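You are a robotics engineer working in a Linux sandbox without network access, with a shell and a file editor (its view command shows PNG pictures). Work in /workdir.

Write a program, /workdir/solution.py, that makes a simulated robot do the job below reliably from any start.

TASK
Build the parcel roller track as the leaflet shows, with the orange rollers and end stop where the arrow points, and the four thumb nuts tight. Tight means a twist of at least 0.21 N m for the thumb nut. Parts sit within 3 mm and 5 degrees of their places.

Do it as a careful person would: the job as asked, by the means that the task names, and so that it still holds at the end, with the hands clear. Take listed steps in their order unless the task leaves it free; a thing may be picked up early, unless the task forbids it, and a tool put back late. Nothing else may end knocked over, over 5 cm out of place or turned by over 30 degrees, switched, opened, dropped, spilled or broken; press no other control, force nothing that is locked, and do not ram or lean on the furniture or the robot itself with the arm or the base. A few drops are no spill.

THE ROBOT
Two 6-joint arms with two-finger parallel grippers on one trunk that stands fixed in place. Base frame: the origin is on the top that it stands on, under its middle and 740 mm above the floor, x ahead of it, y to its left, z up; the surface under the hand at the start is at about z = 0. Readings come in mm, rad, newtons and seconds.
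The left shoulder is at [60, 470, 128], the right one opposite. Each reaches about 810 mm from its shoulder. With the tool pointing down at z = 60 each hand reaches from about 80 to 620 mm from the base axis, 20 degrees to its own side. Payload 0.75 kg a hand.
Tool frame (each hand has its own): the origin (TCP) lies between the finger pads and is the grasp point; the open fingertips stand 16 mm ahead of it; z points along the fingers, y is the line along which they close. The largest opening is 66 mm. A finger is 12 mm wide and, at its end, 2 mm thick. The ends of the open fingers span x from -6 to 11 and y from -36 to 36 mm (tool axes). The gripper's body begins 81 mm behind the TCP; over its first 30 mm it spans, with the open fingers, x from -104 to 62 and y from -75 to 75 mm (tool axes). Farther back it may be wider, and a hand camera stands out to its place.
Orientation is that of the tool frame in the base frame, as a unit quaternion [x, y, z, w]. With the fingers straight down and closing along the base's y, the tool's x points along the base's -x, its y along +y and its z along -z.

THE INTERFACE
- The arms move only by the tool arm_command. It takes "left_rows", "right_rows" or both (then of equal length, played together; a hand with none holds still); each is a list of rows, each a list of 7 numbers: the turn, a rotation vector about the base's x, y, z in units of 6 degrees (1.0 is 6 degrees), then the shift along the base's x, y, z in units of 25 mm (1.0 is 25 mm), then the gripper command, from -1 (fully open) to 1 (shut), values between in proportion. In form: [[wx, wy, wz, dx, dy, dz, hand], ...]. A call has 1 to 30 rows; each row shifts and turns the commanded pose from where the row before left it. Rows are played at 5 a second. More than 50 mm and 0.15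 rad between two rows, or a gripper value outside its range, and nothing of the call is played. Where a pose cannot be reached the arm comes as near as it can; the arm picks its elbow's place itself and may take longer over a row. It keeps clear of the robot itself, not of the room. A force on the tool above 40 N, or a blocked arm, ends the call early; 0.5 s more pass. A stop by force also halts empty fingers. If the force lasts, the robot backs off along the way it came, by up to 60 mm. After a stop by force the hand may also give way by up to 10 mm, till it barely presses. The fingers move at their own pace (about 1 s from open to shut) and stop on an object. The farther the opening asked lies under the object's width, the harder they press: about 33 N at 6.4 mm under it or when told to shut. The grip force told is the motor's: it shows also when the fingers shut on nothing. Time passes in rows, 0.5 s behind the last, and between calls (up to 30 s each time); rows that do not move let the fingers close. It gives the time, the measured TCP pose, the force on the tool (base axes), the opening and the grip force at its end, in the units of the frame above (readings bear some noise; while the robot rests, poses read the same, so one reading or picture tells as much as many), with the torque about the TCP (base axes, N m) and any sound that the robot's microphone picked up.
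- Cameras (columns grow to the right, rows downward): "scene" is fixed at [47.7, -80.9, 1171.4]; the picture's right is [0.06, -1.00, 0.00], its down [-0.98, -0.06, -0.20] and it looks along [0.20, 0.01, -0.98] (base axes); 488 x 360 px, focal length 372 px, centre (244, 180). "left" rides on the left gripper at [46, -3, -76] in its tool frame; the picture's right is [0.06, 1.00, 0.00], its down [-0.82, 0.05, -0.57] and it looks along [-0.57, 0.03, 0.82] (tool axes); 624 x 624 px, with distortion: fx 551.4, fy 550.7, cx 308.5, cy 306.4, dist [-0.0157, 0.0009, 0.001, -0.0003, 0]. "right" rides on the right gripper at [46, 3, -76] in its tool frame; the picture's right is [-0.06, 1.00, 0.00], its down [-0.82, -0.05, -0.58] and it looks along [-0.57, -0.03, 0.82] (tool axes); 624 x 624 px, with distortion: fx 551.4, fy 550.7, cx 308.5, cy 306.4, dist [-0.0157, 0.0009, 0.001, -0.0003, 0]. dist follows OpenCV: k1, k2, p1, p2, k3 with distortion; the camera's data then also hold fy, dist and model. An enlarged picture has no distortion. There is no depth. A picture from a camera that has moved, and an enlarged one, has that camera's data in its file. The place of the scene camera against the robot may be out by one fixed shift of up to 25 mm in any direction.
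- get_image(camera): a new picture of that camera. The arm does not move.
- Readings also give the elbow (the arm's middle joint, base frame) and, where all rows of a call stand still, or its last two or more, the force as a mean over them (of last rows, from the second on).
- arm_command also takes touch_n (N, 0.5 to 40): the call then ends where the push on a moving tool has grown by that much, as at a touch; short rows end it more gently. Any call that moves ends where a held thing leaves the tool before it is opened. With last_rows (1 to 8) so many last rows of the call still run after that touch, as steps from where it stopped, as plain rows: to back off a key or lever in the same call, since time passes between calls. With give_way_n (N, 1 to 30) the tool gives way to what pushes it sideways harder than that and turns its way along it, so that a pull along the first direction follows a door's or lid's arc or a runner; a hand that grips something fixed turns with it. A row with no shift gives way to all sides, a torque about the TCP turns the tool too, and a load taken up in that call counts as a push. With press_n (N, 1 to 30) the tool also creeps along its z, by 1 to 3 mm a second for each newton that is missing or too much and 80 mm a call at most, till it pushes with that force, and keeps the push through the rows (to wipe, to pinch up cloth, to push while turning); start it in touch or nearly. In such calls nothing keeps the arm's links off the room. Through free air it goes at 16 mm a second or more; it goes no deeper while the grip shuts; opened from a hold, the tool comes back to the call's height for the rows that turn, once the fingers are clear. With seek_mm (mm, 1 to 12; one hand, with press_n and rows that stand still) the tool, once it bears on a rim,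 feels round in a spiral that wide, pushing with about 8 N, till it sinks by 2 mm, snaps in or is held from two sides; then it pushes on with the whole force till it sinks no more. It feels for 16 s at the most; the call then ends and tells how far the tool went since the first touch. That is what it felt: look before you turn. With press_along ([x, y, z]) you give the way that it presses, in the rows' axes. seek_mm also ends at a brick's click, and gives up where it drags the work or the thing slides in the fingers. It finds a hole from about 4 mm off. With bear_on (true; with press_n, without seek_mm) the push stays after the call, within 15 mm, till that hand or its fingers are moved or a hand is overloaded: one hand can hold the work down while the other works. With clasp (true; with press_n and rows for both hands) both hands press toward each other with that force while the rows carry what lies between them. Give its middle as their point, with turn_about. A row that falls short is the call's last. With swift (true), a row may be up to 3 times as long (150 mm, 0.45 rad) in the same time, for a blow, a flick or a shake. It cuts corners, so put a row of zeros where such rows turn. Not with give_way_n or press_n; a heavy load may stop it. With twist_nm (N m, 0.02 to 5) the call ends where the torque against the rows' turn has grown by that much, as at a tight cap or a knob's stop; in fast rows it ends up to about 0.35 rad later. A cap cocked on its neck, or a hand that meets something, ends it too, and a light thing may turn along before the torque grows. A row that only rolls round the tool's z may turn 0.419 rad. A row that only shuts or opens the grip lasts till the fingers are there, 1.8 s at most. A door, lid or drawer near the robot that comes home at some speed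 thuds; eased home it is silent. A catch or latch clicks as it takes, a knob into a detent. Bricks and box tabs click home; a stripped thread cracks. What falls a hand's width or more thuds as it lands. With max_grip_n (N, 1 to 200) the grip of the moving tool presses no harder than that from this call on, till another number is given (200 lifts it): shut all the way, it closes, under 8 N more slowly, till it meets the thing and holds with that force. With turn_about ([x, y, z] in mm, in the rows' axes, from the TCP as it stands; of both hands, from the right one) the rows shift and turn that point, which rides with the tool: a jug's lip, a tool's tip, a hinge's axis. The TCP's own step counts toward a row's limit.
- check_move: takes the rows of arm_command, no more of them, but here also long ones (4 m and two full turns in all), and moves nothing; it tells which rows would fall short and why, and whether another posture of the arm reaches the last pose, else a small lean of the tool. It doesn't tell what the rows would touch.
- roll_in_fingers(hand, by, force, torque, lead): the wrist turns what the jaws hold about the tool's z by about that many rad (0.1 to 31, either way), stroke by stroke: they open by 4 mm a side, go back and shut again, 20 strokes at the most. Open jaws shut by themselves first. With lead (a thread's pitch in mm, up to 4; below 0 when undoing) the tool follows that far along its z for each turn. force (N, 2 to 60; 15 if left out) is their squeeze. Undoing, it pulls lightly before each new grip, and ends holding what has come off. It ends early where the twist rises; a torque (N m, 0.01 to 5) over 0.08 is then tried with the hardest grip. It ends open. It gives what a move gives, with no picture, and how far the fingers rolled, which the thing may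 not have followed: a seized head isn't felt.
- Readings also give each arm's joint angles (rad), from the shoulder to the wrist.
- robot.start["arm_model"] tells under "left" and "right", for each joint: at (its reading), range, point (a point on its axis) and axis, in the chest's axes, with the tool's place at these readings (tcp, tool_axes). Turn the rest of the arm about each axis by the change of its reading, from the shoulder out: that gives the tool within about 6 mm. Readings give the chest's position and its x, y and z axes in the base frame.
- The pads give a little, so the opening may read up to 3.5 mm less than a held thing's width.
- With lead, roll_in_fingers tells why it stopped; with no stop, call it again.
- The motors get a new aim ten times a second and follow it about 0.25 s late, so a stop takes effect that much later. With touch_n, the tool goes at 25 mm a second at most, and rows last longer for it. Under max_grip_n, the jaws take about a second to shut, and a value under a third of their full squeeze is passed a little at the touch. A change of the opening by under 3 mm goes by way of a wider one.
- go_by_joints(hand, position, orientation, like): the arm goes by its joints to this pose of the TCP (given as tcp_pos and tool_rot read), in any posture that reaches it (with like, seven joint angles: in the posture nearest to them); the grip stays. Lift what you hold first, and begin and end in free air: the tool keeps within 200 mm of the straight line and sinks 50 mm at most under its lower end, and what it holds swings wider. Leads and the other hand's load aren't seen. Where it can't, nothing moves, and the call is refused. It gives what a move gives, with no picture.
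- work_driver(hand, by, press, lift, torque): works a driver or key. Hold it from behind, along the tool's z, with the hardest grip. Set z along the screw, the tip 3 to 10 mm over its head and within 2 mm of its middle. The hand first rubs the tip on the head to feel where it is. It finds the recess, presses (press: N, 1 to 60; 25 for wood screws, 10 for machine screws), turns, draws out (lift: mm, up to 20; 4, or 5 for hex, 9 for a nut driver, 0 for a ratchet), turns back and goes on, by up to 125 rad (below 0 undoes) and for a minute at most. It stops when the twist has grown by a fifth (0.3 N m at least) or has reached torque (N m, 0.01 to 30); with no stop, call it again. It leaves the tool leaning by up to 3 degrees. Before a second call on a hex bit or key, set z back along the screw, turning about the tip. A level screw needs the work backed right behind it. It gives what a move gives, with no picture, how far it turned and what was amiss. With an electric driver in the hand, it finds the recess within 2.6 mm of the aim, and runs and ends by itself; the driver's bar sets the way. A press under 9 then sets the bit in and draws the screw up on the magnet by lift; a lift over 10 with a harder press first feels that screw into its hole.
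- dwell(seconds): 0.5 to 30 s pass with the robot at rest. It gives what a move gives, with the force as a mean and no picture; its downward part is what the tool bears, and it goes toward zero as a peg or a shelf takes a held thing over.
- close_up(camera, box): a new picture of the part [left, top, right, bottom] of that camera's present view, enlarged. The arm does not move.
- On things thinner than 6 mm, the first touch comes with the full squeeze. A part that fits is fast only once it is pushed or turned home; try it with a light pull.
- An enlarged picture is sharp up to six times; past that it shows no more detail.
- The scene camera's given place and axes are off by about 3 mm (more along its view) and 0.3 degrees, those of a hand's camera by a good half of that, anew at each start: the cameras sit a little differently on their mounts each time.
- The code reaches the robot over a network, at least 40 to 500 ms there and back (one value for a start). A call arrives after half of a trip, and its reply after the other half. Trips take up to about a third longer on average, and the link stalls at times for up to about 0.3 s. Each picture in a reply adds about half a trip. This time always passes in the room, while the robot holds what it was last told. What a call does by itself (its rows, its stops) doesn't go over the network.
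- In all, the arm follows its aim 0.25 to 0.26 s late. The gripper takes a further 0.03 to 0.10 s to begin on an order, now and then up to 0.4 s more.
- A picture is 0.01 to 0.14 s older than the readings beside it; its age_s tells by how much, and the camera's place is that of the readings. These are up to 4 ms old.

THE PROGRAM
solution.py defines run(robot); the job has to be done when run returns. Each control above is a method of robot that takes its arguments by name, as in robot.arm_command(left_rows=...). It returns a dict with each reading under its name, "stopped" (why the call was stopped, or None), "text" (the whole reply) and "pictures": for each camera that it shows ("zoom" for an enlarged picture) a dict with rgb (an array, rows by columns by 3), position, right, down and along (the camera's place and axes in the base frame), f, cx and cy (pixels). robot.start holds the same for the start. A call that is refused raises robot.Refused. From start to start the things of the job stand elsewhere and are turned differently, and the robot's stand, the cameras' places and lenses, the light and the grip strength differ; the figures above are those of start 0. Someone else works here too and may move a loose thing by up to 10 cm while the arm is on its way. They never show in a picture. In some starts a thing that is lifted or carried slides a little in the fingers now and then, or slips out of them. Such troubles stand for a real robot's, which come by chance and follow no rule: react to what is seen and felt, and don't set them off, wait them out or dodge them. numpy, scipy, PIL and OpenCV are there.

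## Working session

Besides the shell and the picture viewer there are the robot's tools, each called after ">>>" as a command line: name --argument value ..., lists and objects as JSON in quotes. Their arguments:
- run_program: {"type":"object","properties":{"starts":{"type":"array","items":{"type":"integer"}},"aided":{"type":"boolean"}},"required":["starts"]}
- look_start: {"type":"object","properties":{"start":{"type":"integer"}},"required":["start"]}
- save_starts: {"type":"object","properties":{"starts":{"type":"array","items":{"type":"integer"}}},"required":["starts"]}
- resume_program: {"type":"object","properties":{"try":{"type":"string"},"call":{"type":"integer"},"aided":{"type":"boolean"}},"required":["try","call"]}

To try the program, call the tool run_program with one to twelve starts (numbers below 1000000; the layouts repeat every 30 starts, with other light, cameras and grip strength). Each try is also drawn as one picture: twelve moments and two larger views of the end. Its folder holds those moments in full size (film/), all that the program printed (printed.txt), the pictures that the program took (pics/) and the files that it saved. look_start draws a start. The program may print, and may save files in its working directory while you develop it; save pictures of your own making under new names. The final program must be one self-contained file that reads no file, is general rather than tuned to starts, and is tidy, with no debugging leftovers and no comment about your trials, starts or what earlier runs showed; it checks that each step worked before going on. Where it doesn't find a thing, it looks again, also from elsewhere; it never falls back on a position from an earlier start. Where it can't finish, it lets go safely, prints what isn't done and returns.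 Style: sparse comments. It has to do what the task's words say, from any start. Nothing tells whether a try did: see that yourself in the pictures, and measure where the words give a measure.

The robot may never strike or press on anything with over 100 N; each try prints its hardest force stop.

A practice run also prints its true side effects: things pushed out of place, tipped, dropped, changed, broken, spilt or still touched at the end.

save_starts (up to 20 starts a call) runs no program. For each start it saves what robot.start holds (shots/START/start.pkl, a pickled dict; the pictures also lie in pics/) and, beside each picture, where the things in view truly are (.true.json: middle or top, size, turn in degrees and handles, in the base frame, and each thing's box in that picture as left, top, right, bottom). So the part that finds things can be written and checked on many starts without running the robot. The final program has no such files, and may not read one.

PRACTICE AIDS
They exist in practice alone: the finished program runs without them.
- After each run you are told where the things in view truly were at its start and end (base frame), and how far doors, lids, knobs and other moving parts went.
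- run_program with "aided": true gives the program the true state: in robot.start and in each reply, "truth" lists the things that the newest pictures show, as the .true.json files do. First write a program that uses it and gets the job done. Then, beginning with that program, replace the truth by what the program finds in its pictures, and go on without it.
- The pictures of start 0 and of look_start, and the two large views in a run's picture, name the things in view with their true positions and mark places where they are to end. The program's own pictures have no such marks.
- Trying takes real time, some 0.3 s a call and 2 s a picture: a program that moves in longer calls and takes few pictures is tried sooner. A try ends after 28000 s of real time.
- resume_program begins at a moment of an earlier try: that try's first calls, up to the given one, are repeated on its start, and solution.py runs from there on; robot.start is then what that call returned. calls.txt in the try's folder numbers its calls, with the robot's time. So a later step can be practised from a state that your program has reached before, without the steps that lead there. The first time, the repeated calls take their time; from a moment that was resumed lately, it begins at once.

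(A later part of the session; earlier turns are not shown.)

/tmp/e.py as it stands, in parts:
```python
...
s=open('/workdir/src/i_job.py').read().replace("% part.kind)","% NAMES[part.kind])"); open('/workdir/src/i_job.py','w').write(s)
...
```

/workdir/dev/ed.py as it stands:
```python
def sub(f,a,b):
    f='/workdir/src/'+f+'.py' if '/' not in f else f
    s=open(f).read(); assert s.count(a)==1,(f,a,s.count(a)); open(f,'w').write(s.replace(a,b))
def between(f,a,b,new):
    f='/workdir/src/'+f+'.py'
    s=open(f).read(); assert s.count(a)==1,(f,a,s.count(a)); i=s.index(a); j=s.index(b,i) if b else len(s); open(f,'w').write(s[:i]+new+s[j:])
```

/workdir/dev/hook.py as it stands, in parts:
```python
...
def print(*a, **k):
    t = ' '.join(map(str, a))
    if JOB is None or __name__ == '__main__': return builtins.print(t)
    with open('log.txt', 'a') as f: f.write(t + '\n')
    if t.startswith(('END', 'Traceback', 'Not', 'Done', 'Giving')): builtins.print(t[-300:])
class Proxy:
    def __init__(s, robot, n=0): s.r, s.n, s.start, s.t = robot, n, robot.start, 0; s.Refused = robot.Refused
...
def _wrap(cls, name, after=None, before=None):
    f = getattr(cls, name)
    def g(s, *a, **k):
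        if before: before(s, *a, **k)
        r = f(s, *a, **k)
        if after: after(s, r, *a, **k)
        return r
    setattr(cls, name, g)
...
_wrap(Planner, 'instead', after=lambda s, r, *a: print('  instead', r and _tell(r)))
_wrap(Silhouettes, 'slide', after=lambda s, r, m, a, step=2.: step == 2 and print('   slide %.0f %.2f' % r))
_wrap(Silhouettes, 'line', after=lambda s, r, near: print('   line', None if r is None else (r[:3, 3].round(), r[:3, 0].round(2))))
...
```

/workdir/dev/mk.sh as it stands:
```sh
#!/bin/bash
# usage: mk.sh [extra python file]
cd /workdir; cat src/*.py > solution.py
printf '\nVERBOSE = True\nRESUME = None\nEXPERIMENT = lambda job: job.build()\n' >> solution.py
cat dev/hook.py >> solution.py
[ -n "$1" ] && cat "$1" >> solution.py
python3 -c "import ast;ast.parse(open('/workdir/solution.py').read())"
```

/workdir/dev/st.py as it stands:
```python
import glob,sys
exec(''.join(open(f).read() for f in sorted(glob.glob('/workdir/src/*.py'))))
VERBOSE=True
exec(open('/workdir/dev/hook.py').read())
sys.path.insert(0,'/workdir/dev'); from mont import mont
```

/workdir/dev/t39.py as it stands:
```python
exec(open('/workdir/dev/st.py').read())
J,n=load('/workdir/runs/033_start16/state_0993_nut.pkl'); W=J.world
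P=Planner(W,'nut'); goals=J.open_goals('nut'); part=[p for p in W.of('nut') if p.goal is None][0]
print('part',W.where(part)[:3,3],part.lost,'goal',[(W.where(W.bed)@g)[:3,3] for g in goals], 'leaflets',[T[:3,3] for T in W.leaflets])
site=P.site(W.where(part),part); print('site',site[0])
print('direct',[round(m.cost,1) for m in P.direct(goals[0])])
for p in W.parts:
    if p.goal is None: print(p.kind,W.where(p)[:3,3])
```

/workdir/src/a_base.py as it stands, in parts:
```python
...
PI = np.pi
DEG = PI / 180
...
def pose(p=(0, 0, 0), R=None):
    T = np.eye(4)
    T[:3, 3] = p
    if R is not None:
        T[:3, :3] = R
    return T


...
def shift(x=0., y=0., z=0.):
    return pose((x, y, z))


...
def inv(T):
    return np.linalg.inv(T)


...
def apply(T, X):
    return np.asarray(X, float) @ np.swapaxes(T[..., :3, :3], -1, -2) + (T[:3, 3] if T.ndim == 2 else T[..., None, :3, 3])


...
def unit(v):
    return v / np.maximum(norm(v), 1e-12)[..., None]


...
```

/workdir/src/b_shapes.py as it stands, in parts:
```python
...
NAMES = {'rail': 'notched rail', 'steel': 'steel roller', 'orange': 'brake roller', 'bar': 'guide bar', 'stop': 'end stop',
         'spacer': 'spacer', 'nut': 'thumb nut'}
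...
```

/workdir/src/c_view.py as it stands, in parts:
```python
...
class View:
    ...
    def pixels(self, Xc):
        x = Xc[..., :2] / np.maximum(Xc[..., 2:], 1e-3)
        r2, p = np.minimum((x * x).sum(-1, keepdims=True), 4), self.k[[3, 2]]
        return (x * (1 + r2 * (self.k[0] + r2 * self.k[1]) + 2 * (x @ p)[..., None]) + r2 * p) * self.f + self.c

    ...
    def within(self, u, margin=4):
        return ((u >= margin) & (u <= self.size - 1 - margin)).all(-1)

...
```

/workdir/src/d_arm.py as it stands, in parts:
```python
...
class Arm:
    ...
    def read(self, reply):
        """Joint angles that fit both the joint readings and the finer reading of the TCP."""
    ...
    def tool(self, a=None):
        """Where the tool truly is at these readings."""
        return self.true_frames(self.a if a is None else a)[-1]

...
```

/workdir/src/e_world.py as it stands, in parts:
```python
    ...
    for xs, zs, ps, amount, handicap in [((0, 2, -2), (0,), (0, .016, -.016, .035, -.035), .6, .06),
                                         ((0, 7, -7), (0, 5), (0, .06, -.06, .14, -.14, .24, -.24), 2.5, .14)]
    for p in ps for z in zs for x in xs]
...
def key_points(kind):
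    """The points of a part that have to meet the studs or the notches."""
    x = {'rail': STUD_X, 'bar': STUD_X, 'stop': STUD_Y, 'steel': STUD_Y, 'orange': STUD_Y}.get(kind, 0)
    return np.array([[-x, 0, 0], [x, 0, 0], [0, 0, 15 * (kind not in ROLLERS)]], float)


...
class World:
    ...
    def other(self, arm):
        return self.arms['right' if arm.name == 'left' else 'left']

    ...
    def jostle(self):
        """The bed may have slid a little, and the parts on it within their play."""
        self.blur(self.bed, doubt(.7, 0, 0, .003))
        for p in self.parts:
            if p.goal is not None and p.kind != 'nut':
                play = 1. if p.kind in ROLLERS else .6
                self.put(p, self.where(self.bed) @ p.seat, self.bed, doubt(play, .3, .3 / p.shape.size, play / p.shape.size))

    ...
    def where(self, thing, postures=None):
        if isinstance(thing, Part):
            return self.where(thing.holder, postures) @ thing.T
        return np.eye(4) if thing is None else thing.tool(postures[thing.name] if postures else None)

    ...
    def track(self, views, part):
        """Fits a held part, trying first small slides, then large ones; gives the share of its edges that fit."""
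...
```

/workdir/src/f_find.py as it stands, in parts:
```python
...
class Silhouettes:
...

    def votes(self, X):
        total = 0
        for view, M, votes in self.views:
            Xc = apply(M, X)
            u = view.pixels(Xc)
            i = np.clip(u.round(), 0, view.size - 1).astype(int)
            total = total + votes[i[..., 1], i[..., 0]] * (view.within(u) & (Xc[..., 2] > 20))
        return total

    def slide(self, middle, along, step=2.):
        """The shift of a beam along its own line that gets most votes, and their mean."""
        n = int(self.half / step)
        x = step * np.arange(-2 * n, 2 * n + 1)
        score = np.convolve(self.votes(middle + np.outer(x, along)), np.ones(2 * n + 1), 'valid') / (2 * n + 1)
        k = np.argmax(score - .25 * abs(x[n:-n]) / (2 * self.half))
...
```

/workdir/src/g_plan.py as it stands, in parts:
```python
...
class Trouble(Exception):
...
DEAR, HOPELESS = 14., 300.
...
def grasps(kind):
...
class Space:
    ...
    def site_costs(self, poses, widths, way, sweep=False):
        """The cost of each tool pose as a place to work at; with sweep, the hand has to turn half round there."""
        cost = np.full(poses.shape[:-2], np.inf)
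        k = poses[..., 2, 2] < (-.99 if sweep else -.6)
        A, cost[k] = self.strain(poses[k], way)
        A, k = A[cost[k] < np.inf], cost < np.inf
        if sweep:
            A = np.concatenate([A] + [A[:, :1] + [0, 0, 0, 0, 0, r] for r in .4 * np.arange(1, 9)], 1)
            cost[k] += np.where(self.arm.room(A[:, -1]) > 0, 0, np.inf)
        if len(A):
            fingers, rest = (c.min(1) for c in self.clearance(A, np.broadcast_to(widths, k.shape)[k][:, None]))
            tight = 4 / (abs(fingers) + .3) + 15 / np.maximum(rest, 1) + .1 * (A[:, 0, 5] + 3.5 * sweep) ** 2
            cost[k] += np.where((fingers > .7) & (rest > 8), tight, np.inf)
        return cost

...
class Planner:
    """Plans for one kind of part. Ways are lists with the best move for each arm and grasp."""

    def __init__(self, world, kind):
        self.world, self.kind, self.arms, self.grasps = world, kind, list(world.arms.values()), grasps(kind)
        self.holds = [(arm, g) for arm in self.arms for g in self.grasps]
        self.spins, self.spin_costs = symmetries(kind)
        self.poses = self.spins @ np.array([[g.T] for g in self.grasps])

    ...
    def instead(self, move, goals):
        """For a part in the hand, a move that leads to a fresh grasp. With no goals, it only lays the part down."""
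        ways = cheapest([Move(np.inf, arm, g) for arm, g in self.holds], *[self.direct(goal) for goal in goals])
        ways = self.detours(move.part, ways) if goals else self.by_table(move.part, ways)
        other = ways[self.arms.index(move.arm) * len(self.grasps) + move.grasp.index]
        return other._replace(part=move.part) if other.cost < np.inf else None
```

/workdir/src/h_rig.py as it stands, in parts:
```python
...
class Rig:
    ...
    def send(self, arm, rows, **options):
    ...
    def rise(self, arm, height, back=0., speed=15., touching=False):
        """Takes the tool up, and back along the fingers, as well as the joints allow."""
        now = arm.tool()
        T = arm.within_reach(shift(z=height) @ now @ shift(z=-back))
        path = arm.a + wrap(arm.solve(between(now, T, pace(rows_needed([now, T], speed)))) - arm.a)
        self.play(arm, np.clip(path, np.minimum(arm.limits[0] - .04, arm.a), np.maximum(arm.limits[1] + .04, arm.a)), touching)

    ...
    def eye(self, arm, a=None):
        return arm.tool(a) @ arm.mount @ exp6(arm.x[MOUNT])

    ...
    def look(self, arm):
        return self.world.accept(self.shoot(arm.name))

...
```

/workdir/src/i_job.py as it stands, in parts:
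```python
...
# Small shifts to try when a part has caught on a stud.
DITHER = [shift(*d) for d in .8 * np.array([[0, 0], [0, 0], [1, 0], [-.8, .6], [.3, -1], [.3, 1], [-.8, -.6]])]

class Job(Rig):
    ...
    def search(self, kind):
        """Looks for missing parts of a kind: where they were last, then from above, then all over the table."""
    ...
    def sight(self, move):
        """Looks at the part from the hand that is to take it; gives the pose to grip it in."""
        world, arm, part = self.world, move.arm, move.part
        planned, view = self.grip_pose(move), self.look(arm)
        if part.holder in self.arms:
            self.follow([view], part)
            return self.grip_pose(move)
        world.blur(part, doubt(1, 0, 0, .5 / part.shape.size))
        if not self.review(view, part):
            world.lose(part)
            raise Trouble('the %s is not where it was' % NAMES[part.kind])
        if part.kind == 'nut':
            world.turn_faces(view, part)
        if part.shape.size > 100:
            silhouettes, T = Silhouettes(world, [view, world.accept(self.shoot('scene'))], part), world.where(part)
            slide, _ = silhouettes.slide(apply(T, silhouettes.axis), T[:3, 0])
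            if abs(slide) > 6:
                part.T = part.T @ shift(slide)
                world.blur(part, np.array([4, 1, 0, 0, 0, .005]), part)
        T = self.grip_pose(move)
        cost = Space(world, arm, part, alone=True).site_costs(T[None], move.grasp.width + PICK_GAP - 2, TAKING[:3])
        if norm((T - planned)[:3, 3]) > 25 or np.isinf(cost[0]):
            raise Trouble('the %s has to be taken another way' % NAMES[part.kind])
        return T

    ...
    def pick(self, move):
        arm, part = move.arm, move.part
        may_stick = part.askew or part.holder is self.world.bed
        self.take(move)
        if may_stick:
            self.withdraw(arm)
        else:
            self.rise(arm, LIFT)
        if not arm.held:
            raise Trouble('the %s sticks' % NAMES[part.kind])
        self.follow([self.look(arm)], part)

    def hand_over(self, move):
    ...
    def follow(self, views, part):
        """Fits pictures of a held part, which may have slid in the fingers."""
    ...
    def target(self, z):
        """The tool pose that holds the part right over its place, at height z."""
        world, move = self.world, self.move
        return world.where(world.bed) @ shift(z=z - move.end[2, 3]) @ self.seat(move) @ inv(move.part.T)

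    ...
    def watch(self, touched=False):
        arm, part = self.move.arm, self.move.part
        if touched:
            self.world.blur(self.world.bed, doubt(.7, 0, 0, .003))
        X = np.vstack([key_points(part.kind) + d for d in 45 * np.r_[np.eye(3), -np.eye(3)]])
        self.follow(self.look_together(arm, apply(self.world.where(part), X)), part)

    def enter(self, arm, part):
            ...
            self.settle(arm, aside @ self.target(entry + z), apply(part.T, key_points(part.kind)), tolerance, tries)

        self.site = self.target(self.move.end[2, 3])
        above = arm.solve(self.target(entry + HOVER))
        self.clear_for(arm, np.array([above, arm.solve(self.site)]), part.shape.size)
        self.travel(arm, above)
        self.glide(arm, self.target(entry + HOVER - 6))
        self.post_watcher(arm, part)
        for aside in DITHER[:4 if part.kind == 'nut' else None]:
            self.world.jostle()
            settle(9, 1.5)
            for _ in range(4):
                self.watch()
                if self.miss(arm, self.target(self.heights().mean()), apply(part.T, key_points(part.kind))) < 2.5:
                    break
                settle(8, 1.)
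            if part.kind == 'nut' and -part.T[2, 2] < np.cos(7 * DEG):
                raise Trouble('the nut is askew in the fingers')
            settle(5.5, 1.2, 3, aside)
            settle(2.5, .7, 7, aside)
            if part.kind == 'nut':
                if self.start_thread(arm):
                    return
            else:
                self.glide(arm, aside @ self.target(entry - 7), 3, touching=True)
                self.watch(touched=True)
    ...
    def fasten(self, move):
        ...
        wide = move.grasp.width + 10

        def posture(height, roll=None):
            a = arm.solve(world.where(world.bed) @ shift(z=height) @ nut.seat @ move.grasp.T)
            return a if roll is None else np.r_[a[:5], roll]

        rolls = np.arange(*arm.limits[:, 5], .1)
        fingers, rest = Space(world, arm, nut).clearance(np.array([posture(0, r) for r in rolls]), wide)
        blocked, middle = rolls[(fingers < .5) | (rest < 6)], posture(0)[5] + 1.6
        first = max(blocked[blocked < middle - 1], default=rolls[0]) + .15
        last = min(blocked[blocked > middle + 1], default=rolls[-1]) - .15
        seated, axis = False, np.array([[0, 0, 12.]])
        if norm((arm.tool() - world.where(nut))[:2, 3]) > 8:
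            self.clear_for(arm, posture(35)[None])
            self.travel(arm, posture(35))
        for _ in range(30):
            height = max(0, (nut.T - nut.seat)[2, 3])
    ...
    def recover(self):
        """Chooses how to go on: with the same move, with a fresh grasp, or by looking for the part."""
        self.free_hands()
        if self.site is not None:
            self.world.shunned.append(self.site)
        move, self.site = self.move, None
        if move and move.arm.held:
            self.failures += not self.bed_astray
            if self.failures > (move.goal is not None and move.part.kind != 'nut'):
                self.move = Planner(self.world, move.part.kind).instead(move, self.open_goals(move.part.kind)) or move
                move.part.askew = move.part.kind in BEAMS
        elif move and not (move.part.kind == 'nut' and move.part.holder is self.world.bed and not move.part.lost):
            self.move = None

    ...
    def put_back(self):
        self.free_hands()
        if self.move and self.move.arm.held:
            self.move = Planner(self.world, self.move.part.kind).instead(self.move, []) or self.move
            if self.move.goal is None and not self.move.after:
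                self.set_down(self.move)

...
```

View /workdir/runs/033_start16/film.png

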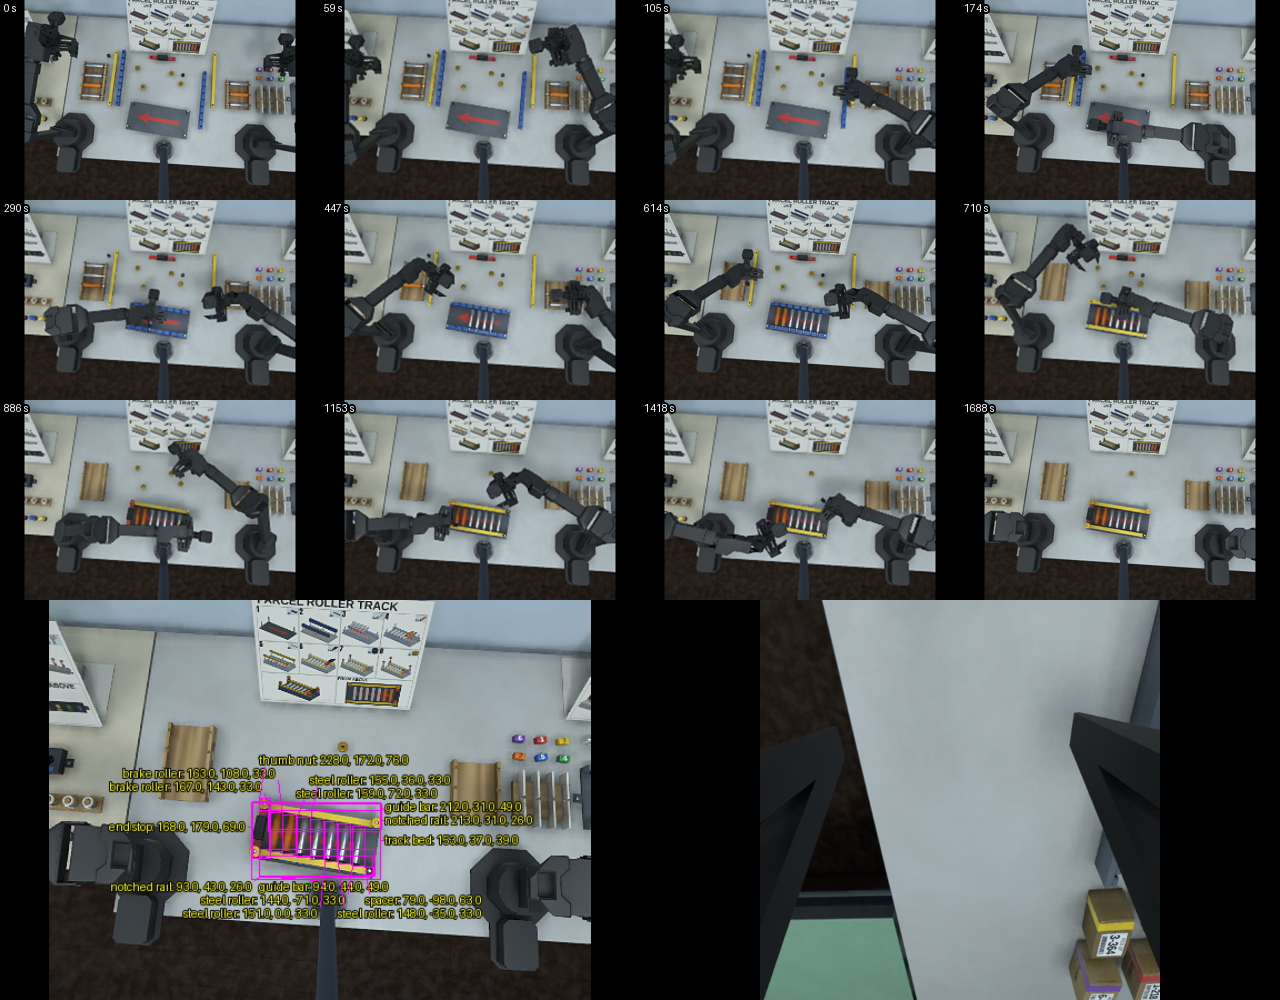

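```bash
cd /workdir && python3 - <<'E'
exec(open('/workdir/dev/ed.py').read())
# slide check with two heights
sub('f_find','''    def votes(self, X):
        total = 0
        for view, M, votes in self.views:
            Xc = apply(M, X)
            u = view.pixels(Xc)
            i = np.clip(u.round(), 0, view.size - 1).astype(int)
            total = total + votes[i[..., 1], i[..., 0]] * (view.within(u) & (Xc[..., 2] > 20))
        return total

    def slide(self, middle, along, step=2.):
        """The shift of a beam along its own line that gets most votes, and their mean."""
        n = int(self.half / step)
        x = step * np.arange(-2 * n, 2 * n + 1)
        score = np.convolve(self.votes(middle + np.outer(x, along)), np.ones(2 * n + 1), 'valid') / (2 * n + 1)''','''    def votes(self, X, heights=(0,)):
        total = 0
        for view, M, votes in self.views:
            Xc = apply(M, X + np.outer(heights, [0, 0, 1])[:, None])
            u = view.pixels(Xc)
            i = np.clip(u.round(), 0, view.size - 1).astype(int)
            total = total + (votes[i[..., 1], i[..., 0]] * (view.within(u) & (Xc[..., 2] > 20))).min(0)
        return total

    def slide(self, middle, along, step=2., thickness=10.):
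        """The shift of a beam along its own line that gets most votes, at its top and bottom alike, and their mean."""
        n = int(self.half / step)
        x = step * np.arange(-2 * n, 2 * n + 1)
        votes = self.votes(middle + np.outer(x, along), (-thickness / 2, thickness / 2))
        score = np.convolve(votes, np.ones(2 * n + 1), 'valid') / (2 * n + 1)''')
sub('i_job','''            slide, _ = silhouettes.slide(apply(T, silhouettes.axis), T[:3, 0])
            if abs(slide) > 6:''','''            thickness = abs(T[2, 1:3]) @ (part.shape.hi - part.shape.lo)[1:] - 4
            slide, _ = silhouettes.slide(apply(T, silhouettes.axis), T[:3, 0], 2., thickness)
            if abs(slide) > 8:''')
# large slides in the fingers
sub('e_world','''                                         ((0, 7, -7), (0, 5), (0, .06, -.06, .14, -.14, .24, -.24), 2.5, .14)]''','''                                         ((0, 7, -7), (0, 5), (0, .06, -.06, .14, -.14, .24, -.24), 2.5, .14),
                                         ((14, -14, 21, -21, 28, -28, 36, -36), (0,), (0,), 2.5, .14)]''')
# sweep
sub('g_plan','''for r in .4 * np.arange(1, 9)], 1)''','''for r in .4 * np.arange(1, 7)], 1)''')
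sub('g_plan','''with sweep, the hand has to turn half round there."""''','''with sweep, the hand has to turn a third round there."""''')
sub('i_job','''posture(0)[5] + 1.6''','''posture(0)[5] + 1.2''')
# the actual grasp
sub('g_plan','''    def __init__(self, world, kind):
        self.world, self.kind, self.arms, self.grasps = world, kind, list(world.arms.values()), grasps(kind)
''','''    def __init__(self, world, kind, present=None):
        self.world, self.kind, self.arms, self.grasps = world, kind, list(world.arms.values()), grasps(kind)
        if present:
            self.grasps.append(present.grasp._replace(index=len(self.grasps), T=inv(present.part.T), cost=DEAR))
''')
sub('g_plan','''        """For a part in the hand, a move that leads to a fresh grasp. With no goals, it only lays the part down."""''','''        """For a part held as at present, a move that leads to a fresh grasp. With no goals, it only lays the part down."""''')
sub('g_plan','''        other = ways[self.arms.index(move.arm) * len(self.grasps) + move.grasp.index]''','''        other = ways[(self.arms.index(move.arm) + 1) * len(self.grasps) - 1]''')
sub('i_job','''Planner(self.world, move.part.kind).instead(move,''','''Planner(self.world, move.part.kind, move).instead(move,''')
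sub('i_job','''Planner(self.world, self.move.part.kind).instead(self.move, [])''','''Planner(self.world, self.move.part.kind, self.move).instead(self.move, [])''')
sub('i_job','''        self.follow([self.look(arm)], part)
        slid = apply(T @ part.T''','''        world.track([self.look(arm)], part)
        slid = apply(T @ part.T''')
sub('i_job','''            if part.kind == 'nut' and -part.T[2, 2] < np.cos(7 * DEG):
                raise Trouble('the nut is askew in the fingers')''','''            if (self.move.grasp.T @ part.T)[2, 2] < np.cos((7 if part.kind == 'nut' else 14) * DEG):
                raise Trouble('the %s is askew in the fingers' % NAMES[part.kind])''')
E
sed -i 's/lambda s, r, m, a, step=2.: step == 2/lambda s, r, m, a, step=2., th=0: step == 2/' dev/hook.py
python3 dev/t39.py | tail -3; cat dev/t6.py
```

```text
direct [np.float64(inf), np.float64(inf), np.float64(inf), np.float64(inf), np.float64(inf), np.float64(inf), np.float64(inf), np.float64(inf), np.float64(inf), np.float64(3.3), np.float64(inf), np.float64(inf), np.float64(inf), np.float64(inf), np.float64(inf), np.float64(inf), np.float64(inf), np.float64(inf)]
bed [155.75  35.41   0.12]
nut [414.42 -20.65  -0.01]
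exec(open('/workdir/dev/st.py').read())
import json
NM={v:k for k,v in NAMES.items()}; NM['track bed']='bed'
def truth_world(n):
    S=pickle.load(open('shots/%d/start.pkl'%n,'rb')); W=World(S); tr=[]
    for c in('scene','left','right'):
        J=json.load(open('shots/%d/pics/000_%s.true.json'%(n,c))); J=J if isinstance(J,list) else J['things']
        for t in J:
            if not any(t['name']==q['name'] and t['centre']==q['centre'] for q in tr): tr.append(t)
    for t in tr:
        k=NM[t['name']]; p=[p for p in W.of(k) if p.lost][0]
        W.lay(p,flat(*t['centre'][:2],t['centre'][2],(t['yaw']+90*(k in ROLLERS+('stop',)))*DEG)); p.found=True
    W.fixtures(); r=min(W.of('steel','orange'),key=lambda p:p.lost); mid=r.T[1,3]-390*np.sign(r.T[1,3]); x=min(p.T[0,3] for p in W.of('steel','orange') if not p.lost)
    foot=487 if any(abs(p.T[0,3]-v)<3 for p in W.of('steel','orange') if not p.lost for v in (207,)) or min(p.T[0,3] for p in W.of('orange') if not p.lost or True) in range(260,270) else 537
    W.leaflets=[shift(foot,mid+y)@turn('y',.58) for y in(-790,0,790)]; W.back=foot
    return W
tilt=lambda T: np.arccos(-T[2,2])/DEG
def tell(m):
    s='%s x%d t%.0f'%(m.arm.name[0],m.grasp.T[0,3],tilt(m.end@m.grasp.T))
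    return s+(' goal' if m.goal is not None else ' hand(%d) > '%m.end[0,3]+tell(m.after) if m.after else ' table(%d,%d)'%tuple(m.end[:2,3]))
if __name__=='__main__' and len(sys.argv)>1:
  for n in eval(sys.argv[1]):
    W=truth_world(n); out=[]; t=time.time(); W.fixtures()
    for kind,goals in GOALS.items():
        goals=list(goals)
        while goals and any(p.goal is None and not p.lost for p in W.of(kind)):
            try: m=Planner(W,kind).next_move(goals)
            except Trouble as e: out.append('FAIL-'+kind); break
            if m.goal is None or m.cost>12: out.append('%s %.0f[%s]'%(kind[:3],m.cost,tell(m)))
            while m.after: m=m.after._replace(part=m.part)
            if m.goal is None: W.lay(m.part,m.end)
            else:
                W.put(m.part,W.bed.T@m.end,W.bed,np.zeros(6)); m.part.goal=m.goal; goals=[g for g in goals if g is not m.goal]
    print(n,'%.0fs'%(time.time()-t),'bed %d,%d'%tuple(W.bed.T[:2,3]),'back %d'%W.back,' '.join(out),flush=True)
```

```bash
cd /workdir && cat > dev/th.py <<'E'
import sys,glob,re,numpy as np
rows=[]
for b in sys.argv[1:]:
  for f in sorted(glob.glob('/workdir/runs/%s_*/log.txt'%b)):
    L=open(f).read().split('\n'); pick=''; k=0
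    for i,l in enumerate(L):
        if 'pick nut' in l: pick=l.split(': ')[1]; k=0
        if l.startswith('   thread'):
            g=[m for m in L[i-3:i] if m.startswith('      g')][-1]; v=[m for m in L[i-20:i] if 'slid[' in m]
            e=np.fromstring(re.search(r'e\[(.*?)\]',g).group(1),sep=' '); s=np.fromstring(re.search(r'slid\[(.*?)\]',v[-1]).group(1),sep=' ') if v else np.zeros(6)
            rows.append((l.split()[1]=='True',k,pick[0],np.hypot(*e[:2]),e[2],*s,float(l.split()[3]),f.split('/')[-2],'limit' in L[i-1]))
            k+=1
for r in rows:
    if not r[0] or '-v' in sys.argv: print('%5s try%d %s e%.2f ez%.1f slid %.1f %.1f %.1f  %.1f %.1f %.1f z%.1f %s %s'%r)
R=np.array([r[:2]+r[3:12] for r in rows],float)
for k in range(4): print('try',k,(R[:,1]==k).sum(),R[R[:,1]==k,0].mean() if (R[:,1]==k).any() else '')
for a in 'lr': print(a,np.mean([r[0] for r in rows if r[2]==a and r[1]==0]))
print('ok mean',abs(R[R[:,0]>0]).mean(0).round(2),'\nbad mean',abs(R[R[:,0]==0]).mean(0).round(2))
E
python3 dev/th.py 033; python3 dev/th.py 030 | tail -8; python3 dev/th.py 029 028 027 | tail -8
```

```text
False try0 l e0.35 ez0.6 slid 0.3 -0.5 -0.4  0.1 0.5 -0.2 z86.2 033_start1 False
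False try0 l e0.66 ez0.6 slid 0.6 0.6 1.2  -0.2 -0.0 0.2 z84.9 033_start14 False
False try1 l e0.38 ez-0.2 slid 0.7 0.6 1.2  -0.2 -0.1 0.2 z82.4 033_start14 False
False try0 r e0.59 ez-0.4 slid 0.8 0.1 0.0  0.1 0.2 -0.1 z84.9 033_start14 False
False try0 r e0.39 ez0.6 slid 1.5 0.4 -0.3  -0.1 -0.1 0.2 z82.0 033_start20 False
False try0 l e0.42 ez-0.6 slid 0.4 -0.2 -0.4  -0.1 -0.0 0.1 z82.3 033_start20 False
False try0 r e0.52 ez-0.1 slid 1.5 0.5 1.2  0.2 -0.1 -0.1 z86.0 033_start20 False
False try1 r e0.66 ez-0.2 slid 1.1 0.4 1.1  0.2 -0.2 -0.1 z86.4 033_start20 False
False try0 r e0.40 ez-1.1 slid 1.5 0.6 1.5  -0.0 -0.1 -0.1 z82.7 033_start3 True
False try0 r e0.55 ez-0.7 slid 0.4 -0.8 -0.9  0.1 0.2 0.2 z82.3 033_start4 True
False try1 r e0.50 ez0.1 slid 0.2 -0.8 -1.1  0.1 0.2 0.2 z82.4 033_start4 True
False try2 r e0.23 ez0.5 slid -0.9 -0.7 -1.7  0.1 0.3 0.2 z81.9 033_start4 False
False try0 l e0.40 ez-0.3 slid 0.3 -0.3 0.4  -0.3 -0.2 -0.1 z83.1 033_start4 False
False try0 r e0.50 ez-0.3 slid -0.1 -0.7 -1.5  0.2 0.1 -0.1 z84.8 033_start4 False
False try0 l e0.26 ez0.2 slid 0.5 -0.5 0.3  0.2 -0.1 -0.1 z82.5 033_start5 False
False try0 r e0.39 ez0.6 slid 1.0 -0.0 0.4  -0.2 0.2 0.2 z82.9 033_start5 False
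False try0 r e0.40 ez0.9 slid 1.1 -0.3 -0.5  -0.0 0.2 -0.0 z83.3 033_start6 False
False try1 r e0.43 ez-0.4 slid 1.2 -0.3 -0.6  -0.0 -0.0 -0.0 z84.6 033_start6 False
False try0 l e0.43 ez-0.8 slid 1.0 0.6 -0.1  0.1 0.1 -0.2 z83.8 033_start6 False
try 0 39 0.6410256410256411
try 1 14 0.7142857142857143
try 2 4 0.75
try 3 1 1.0
l 0.7142857142857143
r 0.5555555555555556
ok mean [ 1.    0.49  0.4   0.49  0.99  0.36  1.12  0.11  0.39  0.11 76.11] 
bad mean [ 0.    0.32  0.45  0.48  0.8   0.47  0.79  0.12  0.15  0.12 83.65]Traceback (most recent call last):
  File "/workdir/dev/th.py", line 7, in <module>
    if 'pick nut' in l: pick=l.split(': ')[1]; k=0
                             ~~~~~~~~~~~~~^^^
IndexError: list index out of range
Traceback (most recent call last):
  File "/workdir/dev/th.py", line 7, in <module>
    if 'pick nut' in l: pick=l.split(': ')[1]; k=0
                             ~~~~~~~~~~~~~^^^
IndexError: list index out of range
```

```bash
cd /workdir && for b in 026 027 028 029 030 031 032 033; do echo $b $(cat runs/${b}_*/log.txt 2>/dev/null | grep -c "thread True") $(cat runs/${b}_*/log.txt 2>/dev/null| grep -c "thread False"); done; diff <(grep -A9 "def start_thread" src_030/i_job.py) <(grep -A9 "def start_thread" src/i_job.py); grep -h "thread True" runs/033_*/log.txt | awk '{print $4}' | sort -n | tr '\n' ' '; ls dev
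```

```text
026 11 35
027 0 0
028 3 1
029 0 0
030 25 36
031 0 0
032 4 0
033 39 19
75.1 75.4 75.6 75.6 75.6 75.6 75.7 75.7 75.7 75.8 75.8 75.8 75.8 75.9 75.9 75.9 76.0 76.1 76.1 76.1 76.1 76.2 76.2 76.3 76.3 76.3 76.3 76.3 76.3 76.3 76.4 76.4 76.4 76.6 76.7 76.7 76.7 76.8 77.6 008_start0.pkl
008_start19.pkl
008_start3.pkl
008_start8.pkl
__pycache__
b.sh
c1.py
c2.py
dims.py
e1.py
ed.py
ex.py
f1.py
f2.py
g0.py
g1.py
g2.pkl
g2.py
g3.pkl
g3.py
g4.py
hook.py
k0.py
l.sh
lib.py
m1.py
m2.py
m3.py
m4.py
m5.py
m6.py
m7.py
mk.sh
mont.py
n1.py
n2.py
n3.py
n4.py
names.py
s1.py
s2.py
s3.py
s4.py
show.py
sl.py
st.py
t1.py
t10.py
t2.py
t20.py
t21.py
t22.py
t23.py
t24.py
t25.py
t3.py
t30.py
t31.py
t32.py
t33.py
t34.py
t35.py
t36.py
t37.py
t38.py
t39.py
t4.py
t5.py
t6.py
t7.py
t8.py
t9.py
th.py
v0.py
x1.py
x2.py
x3.py
x4.py
x5.py
x6.py
zoom.py
```

```bash
cd /workdir && grep -l seek dev/*.py src_030/* 2>/dev/null; for f in dev/x2.py dev/x4.py dev/x5.py dev/x6.py; do echo "## $f"; head -c 900 $f; done; grep -l "seek_mm" runs/*/calls.txt | head
```

```text
## dev/x2.py
def run(robot):
    global JOB
    J = Job(Proxy(robot)); r = robot
    def rows(arm, poses):
        T = arm.frames(arm.a)[-1]; out = []
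        for P in poses:
            out.append([*map(float, np.r_[log6(P @ inv(T))[3:] / (6 * DEG), (P - T)[:3, 3] / 25]), -1.]); T = P
        return out
    L, R = J.arms
    def show(tag, **k):
        try: t = r.check_move(**k)['text']
        except r.Refused as e: t = 'refused ' + str(e)
        builtins.print(tag, t[:420].replace('\n', ' ; '))
    for x, y in (88, -94), (70, -70), (60, -120):
        a = R.angles(shift(x, y, 88) @ DOWN); a[5] = -2.6
        A = [R.a + (a - R.a) * t for t in (.3, .6)]
        poses = [shift(z=100) @ R.frames(q)[-1] for q in A] + [shift(z=150) @ R.frames(a)[-1]] + [R.frames(a + [0, 0, 0, 0, 0, q])[-1] for q in np.arange(0, 5.3, .4)]
        show('mast %d %d' % (x, y), right_rows=rows(R, poses))
    for gap, pitch,## dev/x4.py

def run(robot):
    J = Job(Proxy(robot)); arm = J.arms[0]; OUT = []
    def note(r, tag): OUT.append((tag, r['time'], 0, arm.a.copy(), r['left_tcp_pos'], r['left_tool_rot'], r['left_joint angles'])); pickle.dump(OUT, open('x.pkl', 'wb'))
    def go(ds, tag, **k): note(J.send(arm, [np.r_[d[3:] / (6 * DEG), d[:3] / 25] for d in ds], **k), tag)
    T0 = shift(300, 120, 150) @ DOWN
    J.swing(arm, arm.angles(T0))
    d = np.array([0, 10, -30, 0, 0, .05])
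    for tag, back, w in (('taper', [1], [.8, .15, .05]), ('taper2', [.8, .15, .05], [.8, .15, .05]), ('long', [.5, .5], [.5, .25, .12, .07, .04, .015, .005]), ('even', [.1] * 10, [.1] * 10),
                   ('fine', [.5, .5], [.7, .15] + [.01] * 15), ('plain', [1], [1])):
        for i in range(20): go([-d * k for k in back], 'lead'); go([d * k for k in w], tag)
## dev/x5.py

def run(robot):
    J = Job(Proxy(robot)); OUT = []
    def go(arm, path):
        rows = []
        for c in path:
            T = arm.frames(c)[-1]
            rows.append(np.r_[log6(T @ inv(arm.command))[3:] / (6 * DEG), (T - arm.command)[:3, 3] / 25]); arm.command = T
        J.send(arm, rows); return path[-1] - arm.a
    rng = np.random.default_rng(1)
    J.park()
    for arm in J.arms:
        for i in range(16):
            r, sw = np.linspace(250, 620, 16)[i], rng.uniform(-.7, 0)
            a = arm.aside(sw, r, rng.uniform(130, 180) + 100 * (r > 480) * 0)
            if arm.tool(a)[0, 3] > 520: a = arm.aside(-.85, r, 150)
            T = arm.frames(a)[-1] @ turn('y', rng.uniform(-.3, .3)) @ turn('x', rng.uniform(-.3, .3)) @ turn('z', rng.uniform(-1, 1)); a = arm.angles(T)
            if arm.room(a) < .05: continue
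            J.swing(arm, a); d = np.array([1, 1, -1, 1, 1, 1]) *## dev/x6.py

def run(robot):
    def shot(n):
        for c in ('right',): cv2.imwrite('q%d.jpg' % n, np.asarray(robot.get_image(camera=c)['pictures'][c]['rgb'], np.uint8)[:, :, ::-1])
    shot(0)
    r = robot.arm_command(right_rows=[[0, 0, 0, 0, 0, 0, .4]]); print(r['right_grip_width']); shot(1)
    r = robot.arm_command(right_rows=[[0, 0, 0, 0, 0, 0, 1]]); print(r['right_grip_width']); shot(2)
```

```bash
cd /workdir && ls runs/033_start4/state_*nut.pkl runs/033_start3/state_*nut.pkl | tr '\n' ' '; grep -A1 "^== nut" runs/033_start4/log.txt | head -4; cat > dev/x7.py <<'E'

RESUME = '/workdir/runs/033_start4/state_0573_nut.pkl'
TRIALS = []
def _trial(s, arm):
    W, part = s.world, arm.held
    rng = np.random.default_rng(1)
    def settle(z, tol, tries, aside=np.eye(4)): s.settle(arm, aside @ s.target(78 + z), apply(part.T, key_points('nut')), tol, tries)
    def nz(): return W.where(part)[2, 3]
    def off(): return (inv(W.where(W.bed) @ part_goal) @ W.where(part))[:2, 3]
    part_goal = s.move.goal
    for k in range(24):
        mode = 'ABC'[k % 3]
        if k % 3 == 0: a = rng.uniform(0, 2 * PI); aside = shift(*(.5 * (k // 6)) * np.array([np.cos(a), np.sin(a)]))
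        s.rise(arm, 90 - nz()); W.jostle(); settle(9, 1.5, 8); s.watch(); settle(5.5, 1.2, 3, aside); settle(2.5, .7, 7, aside)
        nut = pose(R=arm.drive.command[:3, :3]) @ arm.held.T
        o0, t0, txt = off(), s.robot.t, ''
        turning = [np.r_[-nut[:3, 2] * .13 / (6 * DEG), 0, 0, 0]] * 16
        if mode == 'A': r = s.send(arm, [np.zeros(6)] * 6, press_n=3)
        if mode == 'B': r = s.send(arm, [np.zeros(6)] * 6, press_n=3, seek_mm=2); txt = r['text'][:200].replace('\n', ';')
        if mode == 'C':
            t = np.linspace(0, 1, 25); P = 1.5 * np.sin(PI * t)[:, None] * np.c_[np.cos(19 * t), np.sin(19 * t)]
            r = s.send(arm, [np.zeros(6)] * 5 + [np.r_[0, 0, 0, d / 25, 0] for d in np.diff(P, axis=0)], press_n=3)
        z1, o1, f1 = nz(), off(), arm.force
        nut = pose(R=arm.drive.command[:3, :3]) @ arm.held.T
        s.send(arm, turning, press_n=3, turn_about=nut[:3, 3].tolist()); z2, o2 = nz(), off()
        s.send(arm, np.zeros((7, 6)), press_n=4, press_along=nut[:3, 2].tolist()); z3 = nz()
        ok = z3 < min(z2 + 2.5, 78.5)
        print('TRIAL', mode, ok, 'off', o0, 'z %.1f' % z1, o1, f1, 'z %.1f' % z2, o2, 'z %.1f' % z3, 'dt %.0f' % (s.robot.t - t0), txt)
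        if ok:
            nut = pose(R=arm.drive.command[:3, :3]) @ arm.held.T
            s.send(arm, [-r for r in turning] + [-turning[0]] * 5 + [np.zeros(6)] * 6, press_n=3, press_along=nut[:3, 2].tolist(), turn_about=nut[:3, 3].tolist())
            print('undone z %.1f' % nz())
            if nz() < 79: break
    raise Exception('end')
Job.start_thread = _trial
E
dev/mk.sh dev/x7.py
```

```text
runs/033_start3/state_0574_nut.pkl runs/033_start3/state_0588_nut.pkl runs/033_start3/state_0700_nut.pkl runs/033_start3/state_0789_nut.pkl runs/033_start3/state_0895_nut.pkl runs/033_start4/state_0574_nut.pkl runs/033_start4/state_0703_nut.pkl runs/033_start4/state_0811_nut.pkl runs/033_start4/state_0913_nut.pkl runs/033_start4/state_0939_nut.pkl == nut call 574 t 1014 lost []
  pick nut at [ 500. -360.    0.] cost 4.3: right x0 face0 tilt0 goal [142. -60.  69.]
--
== nut call 703 t 1266 lost []
```

```bash
cd /workdir && sed -i 's/state_0573/state_0574/' dev/x7.py && dev/mk.sh dev/x7.py && sed -n 573,576p runs/033_start4/calls.txt
```

```text
573 1013.7 s arm_command
574 1014.1 s get_image
575 1020.0 s arm_command
576 1021.3 s arm_command
```

>>> resume_program --try "033_start4" --call 574 --aided true

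```text
start 4: the program ran to its end; ended at 1915 s after 291 calls; force stops 1, the hardest at 40 N; side effects: track nut3 is still touched; picture: runs/034_start4/film.png
truly, at the start (base frame, mm): track bed middle [232.0, 25.0, 39.0], turned -75.0 degrees; notched rail middle [358.0, 242.0, 15.0], turned -5.0 degrees; guide bar middle [441.0, 305.0, 8.0], turned -1.0 degrees; spacer middle [476.0, -131.0, 6.0], turned 32.0 degrees; notched rail middle [381.0, -215.0, 15.0], turned 0.0 degrees; guide bar middle [330.0, -261.0, 8.0], turned 3.0 degrees; spacer middle [434.0, -135.0, 6.0], turned 7.0 degrees; end stop middle [422.0, -32.0, 12.0], turned 145.0 degrees; steel roller middle [257.0, 400.0, 24.0], turned 0.0 degrees; steel roller middle [257.0, -380.0, 24.0], turned 0.0 degrees; steel roller middle [369.0, 400.0, 24.0], turned 0.0 degrees; steel roller middle [371.0, -380.0, 24.0], turned 0.0 degrees; steel roller middle [425.0, 400.0, 24.0], turned 0.0 degrees; brake roller middle [315.0, 400.0, 24.0], turned 0.0 degrees; brake roller middle [313.0, -380.0, 24.0], turned 0.0 degrees; thumb nut middle [398.0, 177.0, 8.0], turned -152.0 degrees
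truly, at the end (base frame, mm): track bed middle [231.0, 23.0, 39.0], turned -76.0 degrees; notched rail middle [290.0, 37.0, 26.0], turned -76.0 degrees; guide bar middle [289.0, 38.0, 49.0], turned -76.0 degrees; notched rail middle [173.0, 8.0, 26.0], turned 104.0 degrees; guide bar middle [173.0, 9.0, 49.0], turned 104.0 degrees; spacer middle [254.0, 175.0, 63.0], turned 66.0 degrees; end stop middle [266.0, -115.0, 69.0], turned 104.0 degrees; steel roller middle [205.0, 127.0, 33.0], turned 104.0 degrees; steel roller middle [240.0, -12.0, 33.0], turned -75.0 degrees; steel roller middle [223.0, 57.0, 33.0], turned 104.0 degrees; steel roller middle [232.0, 23.0, 33.0], turned -76.0 degrees; steel roller middle [213.0, 92.0, 33.0], turned 105.0 degrees; brake roller middle [248.0, -48.0, 33.0], turned 104.0 degrees; brake roller middle [257.0, -82.0, 33.0], turned -76.0 degrees; thumb nut middle [398.0, 177.0, 8.0], turned -152.0 degrees; thumb nut middle [488.0, 147.0, 8.0], turned 174.0 degrees
~~~~~~^^^^^^^^^^^
  File "solution.py", line 2131, in place
    self.enter(arm, part)
    ~~~~~~~~~~^^^^^^^^^^^
  File "solution.py", line 2083, in enter
    if self.start_thread(arm):
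       ~~~~~~~~~~~~~~~~~^^^^^
  File "solution.py", line 2536, in _trial
    raise Exception('end')
Exception: end

END call 865 t 1914.4 cpu 188 MB 137
```

```bash
cd /workdir && grep -E "TRIAL|undone|stopped=s" runs/034_start4/log.txt | cut -c1-330
```

```text
TRIAL A True off [0.34 0.1 ] z 76.6 [-1.47  0.81] [2.  3.7 1.7] z 76.1 [-0.62  1.54] z 76.3 dt 8 
undone z 83.0
TRIAL B True off [-0.04 -0.09] z 76.0 [-1.26  1.07] [-2.6 -0.5  1.6] z 75.7 [-0.56  1.49] z 75.7 dt 25 time: 1112.3;left_tcp_pos: [83.5, 85.8, 213.6];left_tool_rot: [0.495, 0.818, -0.143, 0.256];left_force: [-0.3, -1.2, -0.6];left_mean force: [-0.03, -0.39, 0.0];left_moment: [-0.02, -0.01, 0.02];left_g
undone z 91.3
TRIAL C True off [-0.38 -0.3 ] z 75.7 [-1.38  0.53] [0.9 2.9 0.5] z 75.1 [-0.79  1.66] z 75.1 dt 13 
undone z 87.5
TRIAL A True off [-0.17  0.15] z 76.0 [-1.13  0.48] [-1.4  0.7  9.5] z 75.4 [-0.51  1.6 ] z 75.4 dt 8 
undone z 87.8
TRIAL B True off [-0.29  0.25] z 76.2 [-0.9   0.33] [0.  0.6 3.5] z 75.6 [-1.16  1.63] z 75.6 dt 24 time: 1219.5;left_tcp_pos: [83.4, 85.9, 214.1];left_tool_rot: [0.494, 0.818, -0.144, 0.257];left_force: [0.8, 0.3, -0.7];left_mean force: [0.05, 0.01, -0.01];left_moment: [0.01, 0.01, -0.02];left_grip
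undone z 89.3
TRIAL C True off [ 0.08 -0.24] z 76.6 [-0.95 -0.23] [ 0.9  4.9 -0.3] z 75.8 [-0.93  1.97] z 75.8 dt 13 
undone z 87.8
TRIAL A True off [-0.15 -0.01] z 77.9 [-1.16  1.02] [1.2 1.2 1.2] z 75.6 [-0.26  1.47] z 75.5 dt 9 
undone z 91.6
   [688] arm_command stopped=stopped in row 5 (right hand): the force on the tool passed its limit at 40 N (the readings are from after the stop) | 
TRIAL B True off [-0.23  0.06] z 77.4 [-1.13  0.19] [ 0.7  1.4 -0.1] z 75.6 [-0.78  1.65] z 75.7 dt 8 time: 1315.2;left_tcp_pos: [83.4, 85.9, 214.3];left_tool_rot: [0.494, 0.818, -0.144, 0.257];left_force: [0.7, -0.6, -0.4];left_mean force: [0.03, -0.13, -0.08];left_moment: [0.0, 0.01, 0.0];left_grip_
undone z 91.9
TRIAL C True off [-0.11 -0.13] z 75.8 [-1.41  0.89] [0.1 1.2 1.2] z 75.2 [-0.68  1.81] z 75.2 dt 13 
undone z 86.9
TRIAL A True off [-0.1   0.37] z 76.0 [-1.17  0.63] [-1.2 -0.3 12.6] z 75.4 [-0.63  1.3 ] z 75.5 dt 9 
undone z 87.9
TRIAL B True off [0.4 0.9] z 76.3 [-0.92 -0.05] [1.  0.  4.7] z 75.7 [-0.75  1.47] z 75.9 dt 24 time: 1430.0;left_tcp_pos: [83.4, 85.9, 214.3];left_tool_rot: [0.495, 0.818, -0.144, 0.256];left_force: [-0.7, -0.1, -0.6];left_mean force: [0.03, -0.06, 0.0];left_moment: [-0.01, 0.0, -0.03];left_gri
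undone z 90.8
TRIAL C False off [0.18 0.1 ] z 77.9 [ 0.83 -0.16] [ 1.1 -0.8  4.2] z 78.2 [-0.69 -3.52] z 83.1 dt 13 
TRIAL A True off [-0.46 -0.18] z 76.2 [-1.31  1.41] [-1.7 -4.5  8.4] z 75.6 [0.03 1.05] z 75.7 dt 8 
undone z 89.5
   [753] arm_command stopped=stopped in row 6 (right hand): it sank and bears again, or is held from two sides | 
TRIAL B True off [-0.53 -0.41] z 76.6 [-1.26  0.34] [ 0.3  1.2 -1.3] z 75.9 [-0.62  1.19] z 75.9 dt 19 time: 1537.4;left_tcp_pos: [83.5, 85.9, 214.3];left_tool_rot: [0.495, 0.818, -0.144, 0.256];left_force: [0.7, 0.5, 0.4];left_mean force: [0.03, 0.03, 0.1];left_moment: [0.01, 0.0, -0.01];left_grip_wid
undone z 89.6
TRIAL C True off [-1.42  0.01] z 76.5 [-1.25  0.59] [1.2 2.3 2.4] z 76.0 [-0.65  1.45] z 76.1 dt 13 
undone z 84.6
TRIAL A True off [-1.22 -1.13] z 76.4 [-1.58 -0.35] [0.4 0.4 8.7] z 75.9 [-1.34  1.63] z 75.9 dt 8 
undone z 87.9
   [785] arm_command stopped=stopped in row 6 (right hand): it sank and bears again, or is held from two sides | 
TRIAL B True off [-0.87 -0.56] z 76.1 [-1.34 -0.28] [ 0.2 -0.6 -0.5] z 75.5 [-1.53  1.72] z 75.6 dt 18 time: 1647.1;left_tcp_pos: [83.5, 85.9, 214.3];left_tool_rot: [0.495, 0.818, -0.144, 0.256];left_force: [-0.2, 0.4, 0.4];left_mean force: [0.01, -0.03, 0.01];left_moment: [0.01, 0.02, -0.04];left_grip
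undone z 88.8
TRIAL C False off [-0.99 -1.11] z 78.0 [-0.97 -1.19] [0.4 0.3 1.8] z 77.9 [-2.33 -2.06] z 81.9 dt 13 
TRIAL A True off [1.61 0.65] z 78.0 [1.8 0.6] [ 0.3 -2.4  6.6] z 76.7 [-0.36  0.22] z 76.7 dt 8 
undone z 97.1
TRIAL B False off [1.48 0.26] z 78.5 [2.75 0.03] [-0.6 -0.6  2.5] z 78.4 [-0.62 -5.47] z 83.9 dt 24 time: 1758.9;left_tcp_pos: [83.4, 85.9, 214.3];left_tool_rot: [0.495, 0.818, -0.144, 0.256];left_force: [-0.1, -0.2, 0.4];left_mean force: [-0.01, -0.08, -0.03];left_moment: [0.0, 0.0, -0.01];left_gri
TRIAL C False off [1.31 0.27] z 78.3 [1.8  0.24] [-0.5 -0.8  1.1] z 78.4 [-0.28 -3.25] z 83.1 dt 13 
TRIAL A True off [-0.84 -1.39] z 76.8 [-1.81 -0.32] [-1.7 -2.3 12.3] z 76.0 [-1.58  2.26] z 76.1 dt 9 
undone z 88.6
TRIAL B True off [-0.88 -0.73] z 76.6 [-1.67 -0.55] [2.2 1.4 2. ] z 76.3 [-1.6   2.53] z 76.4 dt 25 time: 1866.3;left_tcp_pos: [83.4, 85.9, 214.3];left_tool_rot: [0.495, 0.818, -0.144, 0.256];left_force: [-1.0, -0.5, -0.5];left_mean force: [-0.01, 0.01, -0.04];left_moment: [0.0, -0.02, 0.01];left_gr
undone z 88.7
TRIAL C True off [-1.26 -0.46] z 76.5 [-1.38  0.43] [2.2 1.9 3.1] z 75.9 [-1.06  1.63] z 76.0 dt 13 
undone z 88.0
```

```bash
cd /workdir && python3 - <<'E'
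exec(open('/workdir/dev/ed.py').read())
sub('i_job','''DITHER = [shift(*d) for d in .8 * np.array([[0, 0], [0, 0], [1, 0], [-.8, .6], [.3, -1], [.3, 1], [-.8, -.6]])]''',
'''DITHER = np.array([[0, 0], [0, 0], [1, 0], [-.5, .9], [-.5, -.9], [.5, .9], [.5, -.9]])''')
sub('i_job','''        for aside in DITHER[:4 if part.kind == 'nut' else None]:
''','''        for aside in [shift(*d) for d in (1.6 * DITHER[:5] if part.kind == 'nut' else .8 * DITHER)]:
''')
sub('i_job','''        nut = pose(R=arm.drive.command[:3, :3]) @ arm.held.T
        rows = [np.zeros(6)] * 6 + [np.r_[-nut[:3, 2] * .13 / (6 * DEG), 0, 0, 0]] * 16
        self.send(arm, rows, press_n=3, turn_about=nut[:3, 3].tolist())
''','''        self.send(arm, np.zeros((8, 6)), press_n=3)
        nut = pose(R=arm.drive.command[:3, :3]) @ arm.held.T
        self.send(arm, [np.r_[-nut[:3, 2] * .13 / (6 * DEG), 0, 0, 0]] * 16, press_n=3, turn_about=nut[:3, 3].tolist())
''')
E
cat >> dev/hook.py <<'E'
def _pressed(s, r, arm, rows, **k):
    if list(k) == ['press_n'] and arm.held:
        W = s.world; d = W.where(arm.held)[:3, 3] - (W.where(W.bed) @ s.move.goal)[:3, 3]; T = arm.tool(); w = unit((T - s.eye(W.other(arm)))[:2, 3])
        print('   pressed z %.1f tool %.2f %.2f watcher %.2f %.2f' % (W.where(arm.held)[2, 3], *(d * [1, 1, 0] @ T[:3, :2]), d[:2] @ w, d[1] * w[0] - d[0] * w[1]))
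_wrap(Rig, 'send', _pressed)
E
dev/mk.sh
```

```text
(no output)
```

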